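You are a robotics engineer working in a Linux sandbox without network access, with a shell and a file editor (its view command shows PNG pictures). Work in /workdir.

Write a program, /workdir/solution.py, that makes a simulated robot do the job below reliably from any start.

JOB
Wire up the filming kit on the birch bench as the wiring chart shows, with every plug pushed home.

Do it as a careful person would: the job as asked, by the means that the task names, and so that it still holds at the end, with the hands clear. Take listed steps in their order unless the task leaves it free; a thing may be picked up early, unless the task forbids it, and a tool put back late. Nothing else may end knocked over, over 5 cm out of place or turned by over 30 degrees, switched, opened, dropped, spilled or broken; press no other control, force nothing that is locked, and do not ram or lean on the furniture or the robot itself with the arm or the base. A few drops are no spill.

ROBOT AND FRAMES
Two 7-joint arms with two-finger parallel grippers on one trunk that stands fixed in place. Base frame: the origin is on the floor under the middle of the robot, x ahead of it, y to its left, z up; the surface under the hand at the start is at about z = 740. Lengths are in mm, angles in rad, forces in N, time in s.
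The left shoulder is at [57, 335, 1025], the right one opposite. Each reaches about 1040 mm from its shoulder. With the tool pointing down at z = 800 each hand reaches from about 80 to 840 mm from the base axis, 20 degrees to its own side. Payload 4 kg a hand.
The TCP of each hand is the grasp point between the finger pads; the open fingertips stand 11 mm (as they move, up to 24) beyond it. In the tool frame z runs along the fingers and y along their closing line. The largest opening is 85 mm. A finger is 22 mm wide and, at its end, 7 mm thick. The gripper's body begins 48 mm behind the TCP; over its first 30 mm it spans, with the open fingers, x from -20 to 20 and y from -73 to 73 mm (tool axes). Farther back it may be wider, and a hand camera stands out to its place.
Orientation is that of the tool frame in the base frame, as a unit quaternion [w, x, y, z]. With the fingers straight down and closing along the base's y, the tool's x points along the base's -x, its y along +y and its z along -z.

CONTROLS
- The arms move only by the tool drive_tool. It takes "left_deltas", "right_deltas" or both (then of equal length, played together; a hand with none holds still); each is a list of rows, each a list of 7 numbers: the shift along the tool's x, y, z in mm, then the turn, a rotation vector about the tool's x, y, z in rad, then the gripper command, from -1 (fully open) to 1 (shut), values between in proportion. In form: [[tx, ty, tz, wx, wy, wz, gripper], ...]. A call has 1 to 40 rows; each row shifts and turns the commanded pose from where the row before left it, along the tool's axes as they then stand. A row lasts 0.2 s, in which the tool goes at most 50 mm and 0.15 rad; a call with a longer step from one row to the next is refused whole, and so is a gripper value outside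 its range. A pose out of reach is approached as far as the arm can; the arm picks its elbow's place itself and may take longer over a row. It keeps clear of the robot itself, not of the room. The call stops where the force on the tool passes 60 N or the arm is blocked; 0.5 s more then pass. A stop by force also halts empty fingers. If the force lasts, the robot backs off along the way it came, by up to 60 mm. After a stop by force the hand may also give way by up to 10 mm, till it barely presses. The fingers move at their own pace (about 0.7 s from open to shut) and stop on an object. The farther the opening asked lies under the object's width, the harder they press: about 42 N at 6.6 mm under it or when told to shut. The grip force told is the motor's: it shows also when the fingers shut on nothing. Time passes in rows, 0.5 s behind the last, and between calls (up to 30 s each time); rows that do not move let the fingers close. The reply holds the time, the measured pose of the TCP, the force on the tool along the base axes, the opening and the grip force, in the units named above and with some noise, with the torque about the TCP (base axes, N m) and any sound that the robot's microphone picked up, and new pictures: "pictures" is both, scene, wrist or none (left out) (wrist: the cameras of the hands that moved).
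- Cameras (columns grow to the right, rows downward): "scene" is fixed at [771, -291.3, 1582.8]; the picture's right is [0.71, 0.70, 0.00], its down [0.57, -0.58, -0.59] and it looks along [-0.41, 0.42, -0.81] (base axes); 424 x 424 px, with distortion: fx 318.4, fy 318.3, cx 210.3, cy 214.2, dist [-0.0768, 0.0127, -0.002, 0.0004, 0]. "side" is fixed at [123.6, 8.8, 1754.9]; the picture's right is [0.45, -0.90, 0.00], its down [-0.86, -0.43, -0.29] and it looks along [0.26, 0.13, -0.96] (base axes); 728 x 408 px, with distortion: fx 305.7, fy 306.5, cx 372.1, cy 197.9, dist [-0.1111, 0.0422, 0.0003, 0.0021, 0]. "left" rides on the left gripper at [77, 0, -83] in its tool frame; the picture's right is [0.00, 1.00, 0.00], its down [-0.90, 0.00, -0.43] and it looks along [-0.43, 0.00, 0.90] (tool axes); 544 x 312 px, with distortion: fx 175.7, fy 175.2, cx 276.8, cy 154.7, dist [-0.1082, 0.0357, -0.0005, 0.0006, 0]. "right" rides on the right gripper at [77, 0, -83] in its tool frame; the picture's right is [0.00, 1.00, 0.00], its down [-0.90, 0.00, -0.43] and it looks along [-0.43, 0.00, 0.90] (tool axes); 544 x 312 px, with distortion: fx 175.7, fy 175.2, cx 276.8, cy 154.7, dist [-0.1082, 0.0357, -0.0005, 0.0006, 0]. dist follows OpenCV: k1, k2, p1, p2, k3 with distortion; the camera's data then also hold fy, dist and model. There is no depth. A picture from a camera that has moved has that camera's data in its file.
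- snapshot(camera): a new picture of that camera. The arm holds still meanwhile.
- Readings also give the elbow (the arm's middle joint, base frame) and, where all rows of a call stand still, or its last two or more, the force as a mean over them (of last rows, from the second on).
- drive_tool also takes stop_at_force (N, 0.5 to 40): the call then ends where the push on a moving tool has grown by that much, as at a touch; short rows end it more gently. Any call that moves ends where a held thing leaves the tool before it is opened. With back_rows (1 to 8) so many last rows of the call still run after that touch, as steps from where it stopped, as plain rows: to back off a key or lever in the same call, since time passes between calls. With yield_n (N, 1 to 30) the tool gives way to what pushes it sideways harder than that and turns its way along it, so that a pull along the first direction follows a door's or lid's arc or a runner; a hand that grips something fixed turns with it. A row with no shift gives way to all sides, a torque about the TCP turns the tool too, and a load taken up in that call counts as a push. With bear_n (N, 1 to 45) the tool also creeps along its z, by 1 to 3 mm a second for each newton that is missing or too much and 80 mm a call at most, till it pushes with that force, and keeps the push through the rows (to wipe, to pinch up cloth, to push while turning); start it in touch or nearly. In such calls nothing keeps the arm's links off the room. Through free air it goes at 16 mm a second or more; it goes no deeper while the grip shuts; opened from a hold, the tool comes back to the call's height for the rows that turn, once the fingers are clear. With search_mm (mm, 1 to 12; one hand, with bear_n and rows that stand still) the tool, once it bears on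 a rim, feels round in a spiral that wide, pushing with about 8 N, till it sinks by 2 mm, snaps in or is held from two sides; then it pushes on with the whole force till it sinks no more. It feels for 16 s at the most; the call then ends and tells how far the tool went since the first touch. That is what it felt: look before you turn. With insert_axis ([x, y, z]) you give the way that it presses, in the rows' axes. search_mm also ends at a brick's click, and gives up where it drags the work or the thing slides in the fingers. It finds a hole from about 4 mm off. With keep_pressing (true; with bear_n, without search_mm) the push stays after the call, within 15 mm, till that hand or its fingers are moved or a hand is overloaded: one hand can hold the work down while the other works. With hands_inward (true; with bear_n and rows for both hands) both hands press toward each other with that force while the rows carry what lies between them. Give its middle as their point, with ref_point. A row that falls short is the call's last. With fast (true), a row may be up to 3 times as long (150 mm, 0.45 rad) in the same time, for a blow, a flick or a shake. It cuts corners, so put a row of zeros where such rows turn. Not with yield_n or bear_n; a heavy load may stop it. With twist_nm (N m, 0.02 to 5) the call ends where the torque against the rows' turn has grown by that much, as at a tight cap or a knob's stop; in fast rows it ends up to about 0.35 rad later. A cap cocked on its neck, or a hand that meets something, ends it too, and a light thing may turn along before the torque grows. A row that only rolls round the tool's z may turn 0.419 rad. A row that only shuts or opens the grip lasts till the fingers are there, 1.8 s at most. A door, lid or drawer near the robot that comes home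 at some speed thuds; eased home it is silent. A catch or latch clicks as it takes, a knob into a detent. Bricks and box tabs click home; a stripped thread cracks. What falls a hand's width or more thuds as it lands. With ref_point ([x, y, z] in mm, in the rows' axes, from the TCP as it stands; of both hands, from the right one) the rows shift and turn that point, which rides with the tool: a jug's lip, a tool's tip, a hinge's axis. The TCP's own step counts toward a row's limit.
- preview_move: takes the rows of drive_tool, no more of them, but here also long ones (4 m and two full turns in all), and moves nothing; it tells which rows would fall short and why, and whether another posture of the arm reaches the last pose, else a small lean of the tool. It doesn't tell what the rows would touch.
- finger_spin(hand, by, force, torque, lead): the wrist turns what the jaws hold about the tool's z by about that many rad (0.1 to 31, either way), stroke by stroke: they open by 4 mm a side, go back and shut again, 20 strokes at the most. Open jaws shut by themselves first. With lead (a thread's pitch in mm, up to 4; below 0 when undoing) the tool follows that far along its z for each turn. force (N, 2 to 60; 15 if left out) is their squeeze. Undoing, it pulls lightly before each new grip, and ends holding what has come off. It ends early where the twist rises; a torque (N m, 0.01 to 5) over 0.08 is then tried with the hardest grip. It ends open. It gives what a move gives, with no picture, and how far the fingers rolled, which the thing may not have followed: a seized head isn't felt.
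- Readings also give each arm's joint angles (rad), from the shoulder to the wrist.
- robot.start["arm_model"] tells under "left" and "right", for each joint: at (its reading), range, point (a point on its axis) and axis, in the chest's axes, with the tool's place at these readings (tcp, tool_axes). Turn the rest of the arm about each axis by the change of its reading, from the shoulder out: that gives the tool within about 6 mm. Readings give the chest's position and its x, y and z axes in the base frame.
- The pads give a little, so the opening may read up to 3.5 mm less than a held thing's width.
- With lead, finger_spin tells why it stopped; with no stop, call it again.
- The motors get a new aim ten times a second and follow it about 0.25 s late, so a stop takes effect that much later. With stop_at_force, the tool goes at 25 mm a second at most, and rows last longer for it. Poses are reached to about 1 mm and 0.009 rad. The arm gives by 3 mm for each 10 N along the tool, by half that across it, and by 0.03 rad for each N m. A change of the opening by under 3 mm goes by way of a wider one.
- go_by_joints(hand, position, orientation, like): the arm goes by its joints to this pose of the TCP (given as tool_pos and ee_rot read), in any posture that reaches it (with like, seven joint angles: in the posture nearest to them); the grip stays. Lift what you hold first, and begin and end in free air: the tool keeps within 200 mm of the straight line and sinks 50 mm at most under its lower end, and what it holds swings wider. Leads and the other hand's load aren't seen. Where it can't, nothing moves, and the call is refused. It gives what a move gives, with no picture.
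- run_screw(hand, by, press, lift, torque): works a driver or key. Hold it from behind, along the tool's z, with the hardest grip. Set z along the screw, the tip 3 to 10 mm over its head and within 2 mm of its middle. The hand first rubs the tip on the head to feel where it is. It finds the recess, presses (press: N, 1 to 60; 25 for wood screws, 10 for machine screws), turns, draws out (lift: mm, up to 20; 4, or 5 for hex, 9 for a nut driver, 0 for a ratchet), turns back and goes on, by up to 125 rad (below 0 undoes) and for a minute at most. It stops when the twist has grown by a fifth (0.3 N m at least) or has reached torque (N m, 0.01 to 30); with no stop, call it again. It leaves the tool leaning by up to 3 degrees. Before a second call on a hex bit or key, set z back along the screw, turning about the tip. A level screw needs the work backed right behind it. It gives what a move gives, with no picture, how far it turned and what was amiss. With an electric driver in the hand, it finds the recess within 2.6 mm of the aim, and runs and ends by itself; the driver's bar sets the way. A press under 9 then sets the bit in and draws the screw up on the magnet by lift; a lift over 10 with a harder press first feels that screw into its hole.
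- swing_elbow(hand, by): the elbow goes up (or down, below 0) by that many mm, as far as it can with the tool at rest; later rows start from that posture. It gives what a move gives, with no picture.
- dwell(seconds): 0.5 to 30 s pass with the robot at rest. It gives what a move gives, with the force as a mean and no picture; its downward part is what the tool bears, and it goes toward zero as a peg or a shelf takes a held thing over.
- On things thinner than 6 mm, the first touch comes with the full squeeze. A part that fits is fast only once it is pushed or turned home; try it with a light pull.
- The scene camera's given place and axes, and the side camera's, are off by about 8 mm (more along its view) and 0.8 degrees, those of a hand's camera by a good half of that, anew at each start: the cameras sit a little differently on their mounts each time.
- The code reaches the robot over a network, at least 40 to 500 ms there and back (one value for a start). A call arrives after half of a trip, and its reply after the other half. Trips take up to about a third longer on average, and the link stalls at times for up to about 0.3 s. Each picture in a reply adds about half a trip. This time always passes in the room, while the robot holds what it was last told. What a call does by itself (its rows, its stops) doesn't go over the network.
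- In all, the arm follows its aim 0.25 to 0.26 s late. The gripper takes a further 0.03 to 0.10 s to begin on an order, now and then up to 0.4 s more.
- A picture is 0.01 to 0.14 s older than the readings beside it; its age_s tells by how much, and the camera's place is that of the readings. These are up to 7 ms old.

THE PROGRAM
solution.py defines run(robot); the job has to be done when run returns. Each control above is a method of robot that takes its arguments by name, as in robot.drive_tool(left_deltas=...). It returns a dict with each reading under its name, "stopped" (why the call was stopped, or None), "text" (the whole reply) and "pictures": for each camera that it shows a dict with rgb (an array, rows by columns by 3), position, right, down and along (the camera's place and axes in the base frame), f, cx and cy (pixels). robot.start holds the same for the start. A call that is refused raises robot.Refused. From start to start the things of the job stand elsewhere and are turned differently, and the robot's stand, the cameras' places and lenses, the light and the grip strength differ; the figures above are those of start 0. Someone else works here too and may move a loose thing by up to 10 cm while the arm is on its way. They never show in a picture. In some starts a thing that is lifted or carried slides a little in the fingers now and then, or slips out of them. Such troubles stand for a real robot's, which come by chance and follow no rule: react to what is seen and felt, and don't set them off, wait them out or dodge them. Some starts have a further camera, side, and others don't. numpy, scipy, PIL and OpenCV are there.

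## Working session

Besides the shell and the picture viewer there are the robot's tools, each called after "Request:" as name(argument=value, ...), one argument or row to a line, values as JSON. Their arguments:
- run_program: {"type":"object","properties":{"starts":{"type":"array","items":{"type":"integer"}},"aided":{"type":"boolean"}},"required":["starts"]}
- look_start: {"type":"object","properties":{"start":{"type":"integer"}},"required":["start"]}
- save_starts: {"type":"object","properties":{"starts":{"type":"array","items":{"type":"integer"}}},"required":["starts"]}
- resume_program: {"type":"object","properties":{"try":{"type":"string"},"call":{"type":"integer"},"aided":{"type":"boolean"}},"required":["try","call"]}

Start 0 reads:
clock: 0.0
left_tool_pos: [508.7, 302.6, 1055.2]
left_ee_rot: [0.001, 0.0, 1.0, 0.0]
left_ft_force: [0.6, -0.2, 0.6]
left_wrist_torque: [0.02, -0.02, -0.03]
left_opening: 84.8
left_grip_force: 0.1
left_joint angles: [-0.564, 0.529, -1.047, 1.389, 0.454, 1.477, 2.677]
left_elbow: [229.6, 446.0, 1388.2]
right_tool_pos: [451.2, -88.5, 1066.4]
right_ee_rot: [0.0, 0.0, 1.0, 0.0]
right_ft_force: [-0.2, -0.3, 0.1]
right_wrist_torque: [0.02, 0.01, -0.02]
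right_opening: 84.9
right_grip_force: 0.0
right_joint angles: [0.298, 0.389, -0.387, 1.337, 0.145, 1.443, 2.464]
right_elbow: [210.6, -288.9, 1416.0]
chest position: [0.1, -0.1, 1024.8]
chest axes: [[1.0, 0.0, 0.0], [0.0, 1.0, 0.0], [0.0, 0.0, 1.0]]
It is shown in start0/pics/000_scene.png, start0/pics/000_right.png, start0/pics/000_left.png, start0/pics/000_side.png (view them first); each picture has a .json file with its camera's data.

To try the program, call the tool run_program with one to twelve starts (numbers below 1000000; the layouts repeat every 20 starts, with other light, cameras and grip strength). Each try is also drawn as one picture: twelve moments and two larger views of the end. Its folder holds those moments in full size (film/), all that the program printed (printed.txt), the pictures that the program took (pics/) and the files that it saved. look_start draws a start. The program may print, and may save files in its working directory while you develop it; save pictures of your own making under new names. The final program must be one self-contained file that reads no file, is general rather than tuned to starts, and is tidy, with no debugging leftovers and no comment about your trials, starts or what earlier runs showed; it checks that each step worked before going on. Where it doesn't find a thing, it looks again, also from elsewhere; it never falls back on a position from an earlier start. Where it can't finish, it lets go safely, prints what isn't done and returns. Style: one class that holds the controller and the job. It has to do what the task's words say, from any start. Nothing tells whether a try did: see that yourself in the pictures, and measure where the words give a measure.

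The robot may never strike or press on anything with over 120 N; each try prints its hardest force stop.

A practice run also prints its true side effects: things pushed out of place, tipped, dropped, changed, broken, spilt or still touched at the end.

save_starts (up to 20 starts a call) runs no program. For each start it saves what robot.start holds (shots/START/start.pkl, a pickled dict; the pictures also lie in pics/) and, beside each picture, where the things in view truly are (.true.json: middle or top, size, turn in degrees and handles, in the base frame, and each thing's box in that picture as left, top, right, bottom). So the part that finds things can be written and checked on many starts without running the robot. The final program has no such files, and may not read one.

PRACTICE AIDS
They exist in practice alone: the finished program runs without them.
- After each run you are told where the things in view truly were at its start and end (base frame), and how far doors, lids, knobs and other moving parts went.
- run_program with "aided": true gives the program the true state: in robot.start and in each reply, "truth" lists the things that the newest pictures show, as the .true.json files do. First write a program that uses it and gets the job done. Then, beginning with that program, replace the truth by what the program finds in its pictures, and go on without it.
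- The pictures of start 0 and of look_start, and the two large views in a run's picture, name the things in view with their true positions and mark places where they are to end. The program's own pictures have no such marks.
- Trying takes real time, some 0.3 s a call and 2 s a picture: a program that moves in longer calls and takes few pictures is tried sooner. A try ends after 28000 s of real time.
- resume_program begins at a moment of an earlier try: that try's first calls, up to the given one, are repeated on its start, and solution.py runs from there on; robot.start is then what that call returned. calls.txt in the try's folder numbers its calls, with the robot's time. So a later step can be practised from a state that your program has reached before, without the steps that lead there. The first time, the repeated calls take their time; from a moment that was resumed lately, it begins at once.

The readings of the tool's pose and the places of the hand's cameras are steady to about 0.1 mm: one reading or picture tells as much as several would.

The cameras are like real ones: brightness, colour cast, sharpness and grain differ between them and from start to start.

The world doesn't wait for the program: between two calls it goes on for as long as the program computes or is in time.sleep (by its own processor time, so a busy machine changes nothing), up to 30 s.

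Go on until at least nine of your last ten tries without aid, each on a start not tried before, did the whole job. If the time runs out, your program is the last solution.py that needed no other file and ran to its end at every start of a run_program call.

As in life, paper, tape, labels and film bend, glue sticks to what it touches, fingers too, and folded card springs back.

```bash
cd /workdir; ls -laR . | head -60; nproc; free -g; python3 -c "import cv2, numpy, scipy; print(cv2.__version__, numpy.__version__, scipy.__version__)"; python3 --version
```

```text
.:
total 16
drwxr-xr-x  4 agent agent 4096 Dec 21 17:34 .
drwxr-xr-x 22 root  root  4096 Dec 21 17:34 ..
drwxr-xr-x  2 agent agent 4096 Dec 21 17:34 pics
drwxr-xr-x  3 agent agent 4096 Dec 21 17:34 start0

./pics:
total 8
drwxr-xr-x 2 agent agent 4096 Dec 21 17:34 .
drwxr-xr-x 4 agent agent 4096 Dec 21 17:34 ..

./start0:
total 12
drwxr-xr-x 3 agent agent 4096 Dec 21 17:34 .
drwxr-xr-x 4 agent agent 4096 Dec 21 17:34 ..
drwxr-xr-x 2 agent agent 4096 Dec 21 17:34 pics

./start0/pics:
total 1116
drwxr-xr-x 2 agent agent   4096 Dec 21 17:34 .
drwxr-xr-x 3 agent agent   4096 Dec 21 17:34 ..
-rw-r--r-- 1 agent agent    272 Jan  1  1970 000_left.json
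-rw-r--r-- 1 agent agent 218808 Jan  1  1970 000_left.png
-rw-r--r-- 1 agent agent    272 Jan  1  1970 000_right.json
-rw-r--r-- 1 agent agent 224802 Jan  1  1970 000_right.png
-rw-r--r-- 1 agent agent    273 Jan  1  1970 000_scene.json
-rw-r--r-- 1 agent agent 254173 Jan  1  1970 000_scene.png
-rw-r--r-- 1 agent agent    272 Jan  1  1970 000_side.json
-rw-r--r-- 1 agent agent 413457 Jan  1  1970 000_side.png
2
               total        used        free      shared  buff/cache   available
Mem:               3           0           3           0           0           3
Swap:              0           0           0
4.12.0 2.3.5 1.16.1
Python 3.13.15
```

View /workdir/start0/pics/000_scene.png

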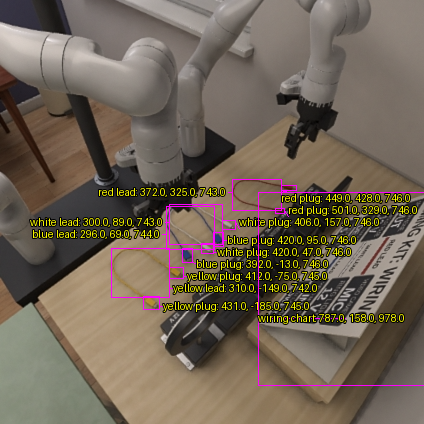

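View /workdir/start0/pics/000_right.png

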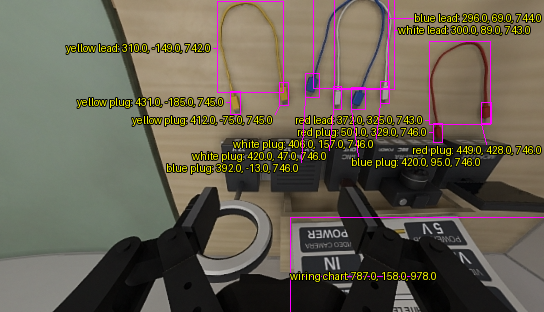

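View /workdir/start0/pics/000_left.png

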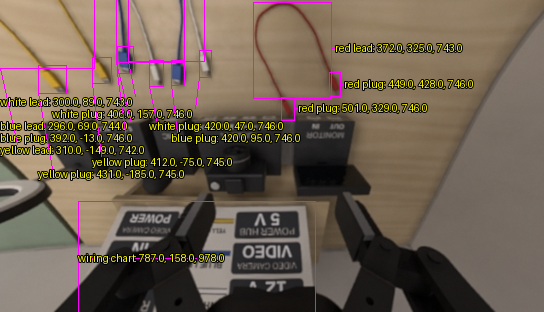

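View /workdir/start0/pics/000_side.png

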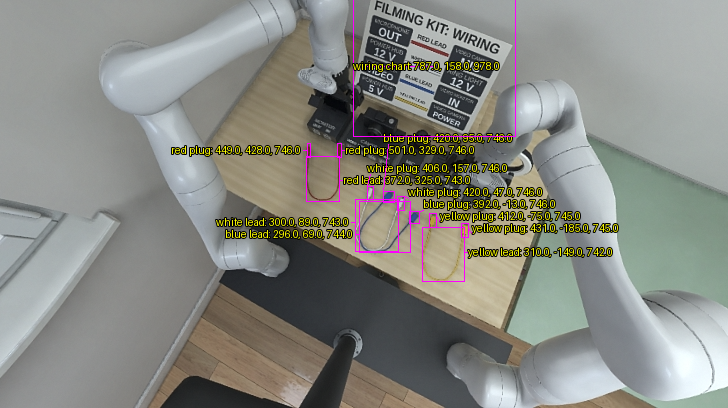

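Request:
save_starts(
  starts=[0,1,2,3,4,5,6,7,8,9,10,11,12,13,14,15,16,17,18,19],
)

```text
shots/0: start.pkl, pics/000_scene.true.json, pics/000_right.true.json, pics/000_left.true.json, pics/000_side.true.json
shots/1: start.pkl, pics/000_scene.true.json, pics/000_right.true.json, pics/000_left.true.json, pics/000_side.true.json
shots/2: start.pkl, pics/000_scene.true.json, pics/000_right.true.json, pics/000_left.true.json, pics/000_side.true.json
shots/3: start.pkl, pics/000_scene.true.json, pics/000_right.true.json, pics/000_left.true.json, pics/000_side.true.json
shots/4: start.pkl, pics/000_scene.true.json, pics/000_right.true.json, pics/000_left.true.json, pics/000_side.true.json
shots/5: start.pkl, pics/000_scene.true.json, pics/000_right.true.json, pics/000_left.true.json, pics/000_side.true.json
shots/6: start.pkl, pics/000_scene.true.json, pics/000_right.true.json, pics/000_left.true.json, pics/000_side.true.json
shots/7: start.pkl, pics/000_scene.true.json, pics/000_right.true.json, pics/000_left.true.json, pics/000_side.true.json
shots/8: start.pkl, pics/000_scene.true.json, pics/000_right.true.json, pics/000_left.true.json, pics/000_side.true.json
shots/9: start.pkl, pics/000_scene.true.json, pics/000_right.true.json, pics/000_left.true.json, pics/000_side.true.json
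shots/10: start.pkl, pics/000_scene.true.json, pics/000_right.true.json, pics/000_left.true.json, pics/000_side.true.json
shots/11: start.pkl, pics/000_scene.true.json, pics/000_right.true.json, pics/000_left.true.json, pics/000_side.true.json
shots/12: start.pkl, pics/000_scene.true.json, pics/000_right.true.json, pics/000_left.true.json, pics/000_side.true.json
shots/13: start.pkl, pics/000_scene.true.json, pics/000_right.true.json, pics/000_left.true.json, pics/000_side.true.json
shots/14: start.pkl, pics/000_scene.true.json, pics/000_right.true.json, pics/000_left.true.json, pics/000_side.true.json
shots/15: start.pkl, pics/000_scene.true.json, pics/000_right.true.json, pics/000_left.true.json, pics/000_side.true.json
shots/16: start.pkl, pics/000_scene.true.json, pics/000_right.true.json, pics/000_left.true.json, pics/000_side.true.json
shots/17: start.pkl, pics/000_scene.true.json, pics/000_right.true.json, pics/000_left.true.json, pics/000_side.true.json
shots/18: start.pkl, pics/000_scene.true.json, pics/000_right.true.json, pics/000_left.true.json, pics/000_side.true.json
shots/19: start.pkl, pics/000_scene.true.json, pics/000_right.true.json, pics/000_left.true.json, pics/000_side.true.json
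```

```bash
cd /workdir; cat start0/pics/*.json; ls -R shots | head -40; pip list 2>/dev/null
```

```text
{"position": [431.8, 303.6, 1138.2], "right": [0.0005, 1.0, 0.0004], "down": [0.9027, -0.0006, 0.4302], "along": [0.4302, 0.0002, -0.9027], "f": 175.7, "cx": 276.8, "cy": 154.7, "fy": 175.2, "dist": [-0.1082, 0.0357, -0.0005, 0.0006, 0], "model": "radial", "age_s": 0.039}{"position": [375.0, -88.6, 1149.0], "right": [0.0011, 1.0, 0.0008], "down": [0.9032, -0.0014, 0.4291], "along": [0.4291, 0.0003, -0.9032], "f": 175.7, "cx": 276.8, "cy": 154.7, "fy": 175.2, "dist": [-0.1082, 0.0357, -0.0005, 0.0006, 0], "model": "radial", "age_s": 0.046}{"position": [771.0, -291.3, 1582.8], "right": [0.7132, 0.7009, 0.0], "down": [0.5664, -0.5764, -0.589], "along": [-0.4129, 0.4201, -0.8081], "f": 318.4, "cx": 210.3, "cy": 214.2, "fy": 318.3, "dist": [-0.0768, 0.0127, -0.002, 0.0004, 0], "model": "radial", "age_s": 0.116}{"position": [123.6, 8.8, 1754.9], "right": [0.4451, -0.8955, 0.0], "down": [-0.8582, -0.4266, -0.2855], "along": [0.2557, 0.1271, -0.9584], "f": 305.7, "cx": 372.1, "cy": 197.9, "fy": 306.5, "dist": [-0.1111, 0.0422, 0.0003, 0.0021, 0], "model": "radial", "age_s": 0.119}shots:
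0
1
10
11
12
13
14
15
16
17
18
19
2
3
4
5
6
7
8
9

shots/0:
pics
start.pkl

shots/0/pics:
000_left.json
000_left.png
000_left.true.json
000_right.json
000_right.png
000_right.true.json
000_scene.json
000_scene.png
000_scene.true.json
000_side.json
000_side.png
000_side.true.json
```

```bash
cd /workdir; cat shots/0/pics/000_side.true.json; echo; python3 -c "
import pickle
s=pickle.load(open('shots/0/start.pkl','rb'))
for k,v in s.items():
    if k=='pictures':
        for c,p in v.items():
            print(c,{a:(b.shape if a=='rgb' else b) for a,b in p.items()})
    else: print(k,':',v)
"
python3 -c "
import importlib
for m in ['torch','sklearn','skimage','matplotlib','numba','mujoco','PIL','jax']:
    try:
        importlib.import_module(m); print(m,'ok')
    except Exception as e: print(m,'no')
"; which gcc g++ cc clang; fc-list | head -30
```

```text
{"time_s": 0.0, "things": [{"name": "red lead", "centre": [372.0, 325.0, 743.0], "corners": [[305.0, 330.0, 742.0], [333.0, 267.0, 742.0], [479.0, 317.0, 746.0], [427.0, 416.0, 746.0]], "top_z": 746.0, "box": [306, 156, 339, 201]}, {"name": "red plug", "centre": [449.0, 428.0, 746.0], "size": [12.0, 12.0, 54.0], "yaw": -62.0, "tilt": 90, "foot_top_z": [740.0, 752.0], "box": [307, 143, 310, 157]}, {"name": "red plug", "centre": [501.0, 329.0, 746.0], "size": [12.0, 12.0, 54.0], "yaw": -62.0, "tilt": 90, "foot_top_z": [740.0, 752.0], "box": [337, 143, 341, 157]}, {"name": "white lead", "centre": [300.0, 89.0, 743.0], "corners": [[245.0, 123.0, 742.0], [247.0, 45.0, 742.0], [397.0, 46.0, 746.0], [383.0, 154.0, 746.0]], "top_z": 746.0, "box": [355, 199, 398, 251]}, {"name": "white plug", "centre": [406.0, 157.0, 746.0], "size": [13.0, 12.0, 50.0], "yaw": -82.0, "tilt": 90, "foot_top_z": [740.0, 752.0], "box": [367, 186, 373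, 199]}, {"name": "white plug", "centre": [420.0, 47.0, 746.0], "size": [13.0, 12.0, 50.0], "yaw": -87.0, "tilt": 90, "foot_top_z": [740.0, 752.0], "box": [397, 196, 404, 210]}, {"name": "blue lead", "centre": [296.0, 69.0, 744.0], "corners": [[232.0, 54.0, 744.0], [371.0, -8.0, 746.0], [398.0, 101.0, 746.0], [250.0, 118.0, 745.0]], "top_z": 746.0, "box": [359, 201, 410, 252]}, {"name": "blue plug", "centre": [420.0, 95.0, 746.0], "size": [21.0, 12.0, 49.0], "yaw": -104.0, "tilt": 90, "foot_top_z": [740.0, 752.0], "box": [383, 191, 394, 202]}, {"name": "blue plug", "centre": [392.0, -13.0, 746.0], "size": [21.0, 12.0, 49.0], "yaw": -104.0, "tilt": 90, "foot_top_z": [740.0, 752.0], "box": [409, 211, 419, 223]}, {"name": "yellow lead", "centre": [310.0, -149.0, 742.0], "corners": [[245.0, -128.0, 742.0], [256.0, -192.0, 742.0], [409.0, -189.0, 745.0], [390.0, -79.0, 745.0]], "top_z": 745.0, "box": [422, 227, 464, 281]}, {"name": "yellow plug", "centre": [412.0, -75.0, 745.0], "size": [17.0, 10.0, 49.0], "yaw": -80.0, "tilt": 90, "foot_top_z": [740.0, 750.0], "box": [429, 213, 436, 227]}, {"name": "yellow plug", "centre": [431.0, -185.0, 745.0], "size": [17.0, 10.0, 49.0], "yaw": -80.0, "tilt": 90, "foot_top_z": [740.0, 750.0], "box": [461, 223, 468, 237]}, {"name": "wiring chart", "centre": [787.0, 158.0, 978.0], "size": [420.0, 193.0, 265.0], "yaw": -89.0, "tilt": 0, "foot_top_z": [845.0, 1110.0], "box": [353, -6, 515, 136]}]}
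stopped : None
text : clock: 0.0
left_tool_pos: [508.7, 302.6, 1055.2]
left_ee_rot: [0.001, 0.0, 1.0, 0.0]
left_ft_force: [0.6, -0.2, 0.6]
left_wrist_torque: [0.02, -0.02, -0.03]
left_opening: 84.8
left_grip_force: 0.1
left_joint angles: [-0.564, 0.529, -1.047, 1.389, 0.454, 1.477, 2.677]
left_elbow: [229.6, 446.0, 1388.2]
right_tool_pos: [451.2, -88.5, 1066.4]
right_ee_rot: [0.0, 0.0, 1.0, 0.0]
right_ft_force: [-0.2, -0.3, 0.1]
right_wrist_torque: [0.02, 0.01, -0.02]
right_opening: 84.9
right_grip_force: 0.0
right_joint angles: [0.298, 0.389, -0.387, 1.337, 0.145, 1.443, 2.464]
right_elbow: [210.6, -288.9, 1416.0]
chest position: [0.1, -0.1, 1024.8]
chest axes: [[1.0, 0.0, 0.0], [0.0, 1.0, 0.0], [0.0, 0.0, 1.0]]
clock : 0.0
left_tool_pos : [508.7, 302.6, 1055.2]
left_ee_rot : [0.001, 0.0, 1.0, 0.0]
left_ft_force : [0.6, -0.2, 0.6]
left_wrist_torque : [0.02, -0.02, -0.03]
left_opening : 84.8
left_grip_force : 0.1
left_joint angles : [-0.564, 0.529, -1.047, 1.389, 0.454, 1.477, 2.677]
left_elbow : [229.6, 446.0, 1388.2]
right_tool_pos : [451.2, -88.5, 1066.4]
right_ee_rot : [0.0, 0.0, 1.0, 0.0]
right_ft_force : [-0.2, -0.3, 0.1]
right_wrist_torque : [0.02, 0.01, -0.02]
right_opening : 84.9
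right_grip_force : 0.0
right_joint angles : [0.298, 0.389, -0.387, 1.337, 0.145, 1.443, 2.464]
right_elbow : [210.6, -288.9, 1416.0]
chest position : [0.1, -0.1, 1024.8]
chest axes : [[1.0, 0.0, 0.0], [0.0, 1.0, 0.0], [0.0, 0.0, 1.0]]
scene {'position': array([ 771. , -291.3, 1582.8]), 'right': array([0.7132, 0.7009, 0.    ]), 'down': array([ 0.5664, -0.5764, -0.589 ]), 'along': array([-0.4129,  0.4201, -0.8081]), 'f': 318.4, 'cx': 210.3, 'cy': 214.2, 'fy': 318.3, 'dist': array([-0.0768,  0.0127, -0.002 ,  0.0004,  0.    ]), 'model': 'radial', 'age_s': 0.116, 'rgb': (424, 424, 3)}
right {'position': array([ 375. ,  -88.6, 1149. ]), 'right': array([1.1e-03, 1.0e+00, 8.0e-04]), 'down': array([ 0.9032, -0.0014,  0.4291]), 'along': array([ 4.291e-01,  3.000e-04, -9.032e-01]), 'f': 175.7, 'cx': 276.8, 'cy': 154.7, 'fy': 175.2, 'dist': array([-0.1082,  0.0357, -0.0005,  0.0006,  0.    ]), 'model': 'radial', 'age_s': 0.046, 'rgb': (312, 544, 3)}
left {'position': array([ 431.8,  303.6, 1138.2]), 'right': array([5.e-04, 1.e+00, 4.e-04]), 'down': array([ 9.027e-01, -6.000e-04,  4.302e-01]), 'along': array([ 4.302e-01,  2.000e-04, -9.027e-01]), 'f': 175.7, 'cx': 276.8, 'cy': 154.7, 'fy': 175.2, 'dist': array([-0.1082,  0.0357, -0.0005,  0.0006,  0.    ]), 'model': 'radial', 'age_s': 0.039, 'rgb': (312, 544, 3)}
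side {'position': array([ 123.6,    8.8, 1754.9]), 'right': array([ 0.4451, -0.8955,  0.    ]), 'down': array([-0.8582, -0.4266, -0.2855]), 'along': array([ 0.2557,  0.1271, -0.9584]), 'f': 305.7, 'cx': 372.1, 'cy': 197.9, 'fy': 306.5, 'dist': array([-0.1111,  0.0422,  0.0003,  0.0021,  0.    ]), 'model': 'radial', 'age_s': 0.119, 'rgb': (408, 728, 3)}
arm_model : {'left': {'at': [-0.56444, 0.52831, -1.04807, 1.38998, 0.45431, 1.47707, 2.67803], 'range': [[-3.05433, 3.05433], [-2.19911, 2.19911], [-3.05433, 3.05433], [0.03491, 2.53073], [-3.05433, 3.05433], [-2.04204, 2.04204], [-3.05433, 3.05433]], 'point': [[60.0, 330.0, -128.4], [57.1, 334.5, 0.0], [143.3, 396.7, 181.7], [230.6, 448.2, 366.2], [413.9, 350.2, 349.7], [508.2, 303.0, 340.0], [508.4, 302.7, 172.5]], 'axis': [[0.0, 0.0, -1.0], [-0.535, 0.8449, 0.0], [0.4259, 0.2697, 0.8637], [0.3651, 0.8221, -0.4368], [0.8909, -0.4447, -0.0923], [0.4466, 0.8947, 0.0002], [0.0013, -0.0004, -1.0]], 'slides': [False, False, False, False, False, False, False], 'tcp': [508.6, 302.7, 30.5], 'tool_axes': [[-1.0, -0.0005, -0.0013], [-0.0005, 1.0, -0.0004], [0.0013, -0.0004, -1.0]]}, 'right': {'at': [0.29828, 0.38938, -0.38676, 1.3364, 0.14486, 1.44321, 2.46423], 'range': [[-3.05433, 3.05433], [-2.19911, 2.19911], [-3.05433, 3.05433], [0.03491, 2.53073], [-3.05433, 3.05433], [-2.04204, 2.04204], [-3.05433, 3.05433]], 'point': [[60.0, -330.0, -128.4], [61.6, -335.1, 0.0], [139.8, -317.8, 194.6], [212.3, -289.3, 390.2], [369.5, -154.7, 364.6], [451.3, -88.8, 351.2], [451.2, -88.6, 183.7]], 'axis': [[0.0, 0.0, 1.0], [-0.2939, 0.9558, 0.0], [-0.3628, -0.1116, -0.9252], [-0.6058, 0.7826, 0.1432], [-0.773, -0.6216, 0.127], [-0.6267, 0.7793, -0.0001], [-0.0002, 0.0, 1.0]], 'slides': [False, False, False, False, False, False, False], 'tcp':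 [451.2, -88.6, 41.7], 'tool_axes': [[-1.0, 0.0001, -0.0002], [0.0001, 1.0, 0.0], [0.0002, 0.0, -1.0]]}}
torch no
sklearn no
skimage no
matplotlib no
numba no
mujoco ok
PIL ok
jax nowhich: no gcc in (/usr/local/sbin:/usr/local/bin:/usr/sbin:/usr/bin:/sbin:/bin)
which: no g++ in (/usr/local/sbin:/usr/local/bin:/usr/sbin:/usr/bin:/sbin:/bin)
which: no cc in (/usr/local/sbin:/usr/local/bin:/usr/sbin:/usr/bin:/sbin:/bin)
which: no clang in (/usr/local/sbin:/usr/local/bin:/usr/sbin:/usr/bin:/sbin:/bin)
bash: fc-list: command not found
```

```bash
cd /workdir; mkdir -p v; python3 -c "
import cv2,numpy as np,glob
for cam in ['side','scene','left','right']:
    im=cv2.imread(f'shots/0/pics/000_{cam}.png')
    cv2.imwrite(f'v/0_{cam}.png',cv2.resize(im,None,fx=2.5,fy=2.5,interpolation=cv2.INTER_CUBIC))
ims=[cv2.imread(f'shots/{i}/pics/000_scene.png') for i in range(20)]
print([i.shape for i in ims])
for i in range(20):
    print(i,[(c,(cv2.imread(f'shots/{i}/pics/000_{c}.png').shape if glob.glob(f'shots/{i}/pics/000_{c}.png') else None)) for c in ['side','left','right']])
"
```

```text
[(424, 424, 3), (424, 424, 3), (424, 424, 3), (424, 424, 3), (424, 424, 3), (424, 424, 3), (424, 424, 3), (424, 424, 3), (424, 424, 3), (424, 424, 3), (424, 424, 3), (424, 424, 3), (424, 424, 3), (424, 424, 3), (424, 424, 3), (424, 424, 3), (424, 424, 3), (424, 424, 3), (424, 424, 3), (424, 424, 3)]
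0 [('side', (408, 728, 3)), ('left', (312, 544, 3)), ('right', (312, 544, 3))]
1 [('side', (408, 728, 3)), ('left', (312, 544, 3)), ('right', (312, 544, 3))]
2 [('side', (408, 728, 3)), ('left', (312, 544, 3)), ('right', (312, 544, 3))]
3 [('side', (408, 728, 3)), ('left', (312, 544, 3)), ('right', (312, 544, 3))]
4 [('side', (408, 728, 3)), ('left', (312, 544, 3)), ('right', (312, 544, 3))]
5 [('side', (408, 728, 3)), ('left', (312, 544, 3)), ('right', (312, 544, 3))]
6 [('side', (408, 728, 3)), ('left', (312, 544, 3)), ('right', (312, 544, 3))]
7 [('side', (408, 728, 3)), ('left', (312, 544, 3)), ('right', (312, 544, 3))]
8 [('side', (408, 728, 3)), ('left', (312, 544, 3)), ('right', (312, 544, 3))]
9 [('side', (408, 728, 3)), ('left', (312, 544, 3)), ('right', (312, 544, 3))]
10 [('side', (408, 728, 3)), ('left', (312, 544, 3)), ('right', (312, 544, 3))]
11 [('side', (408, 728, 3)), ('left', (312, 544, 3)), ('right', (312, 544, 3))]
12 [('side', (408, 728, 3)), ('left', (312, 544, 3)), ('right', (312, 544, 3))]
13 [('side', (408, 728, 3)), ('left', (312, 544, 3)), ('right', (312, 544, 3))]
14 [('side', (408, 728, 3)), ('left', (312, 544, 3)), ('right', (312, 544, 3))]
15 [('side', (408, 728, 3)), ('left', (312, 544, 3)), ('right', (312, 544, 3))]
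16 [('side', (408, 728, 3)), ('left', (312, 544, 3)), ('right', (312, 544, 3))]
17 [('side', (408, 728, 3)), ('left', (312, 544, 3)), ('right', (312, 544, 3))]
18 [('side', (408, 728, 3)), ('left', (312, 544, 3)), ('right', (312, 544, 3))]
19 [('side', (408, 728, 3)), ('left', (312, 544, 3)), ('right', (312, 544, 3))]
```

```bash
cd /workdir; python3 -c "
import cv2,numpy as np,glob
for cam,cols,n in [('side',2,6),('scene',4,12),('right',3,12),('left',3,12)]:
    ims=[cv2.imread(f'shots/{i}/pics/000_{cam}.png') for i in range(20)]
    for i,m in enumerate(ims): cv2.putText(m,str(i),(5,20),0,0.7,(0,255,255),2)
    for k in range(0,20,n):
        sub=ims[k:k+n]
        while len(sub)%cols: sub.append(np.zeros_like(sub[0]))
        cv2.imwrite(f'v/all_{cam}_{k}.png',np.vstack([np.hstack(sub[j:j+cols]) for j in range(0,len(sub),cols)]))
"; ls v
```

```text
0_left.png
0_right.png
0_scene.png
0_side.png
all_left_0.png
all_left_12.png
all_right_0.png
all_right_12.png
all_scene_0.png
all_scene_12.png
all_side_0.png
all_side_12.png
all_side_18.png
all_side_6.png
```

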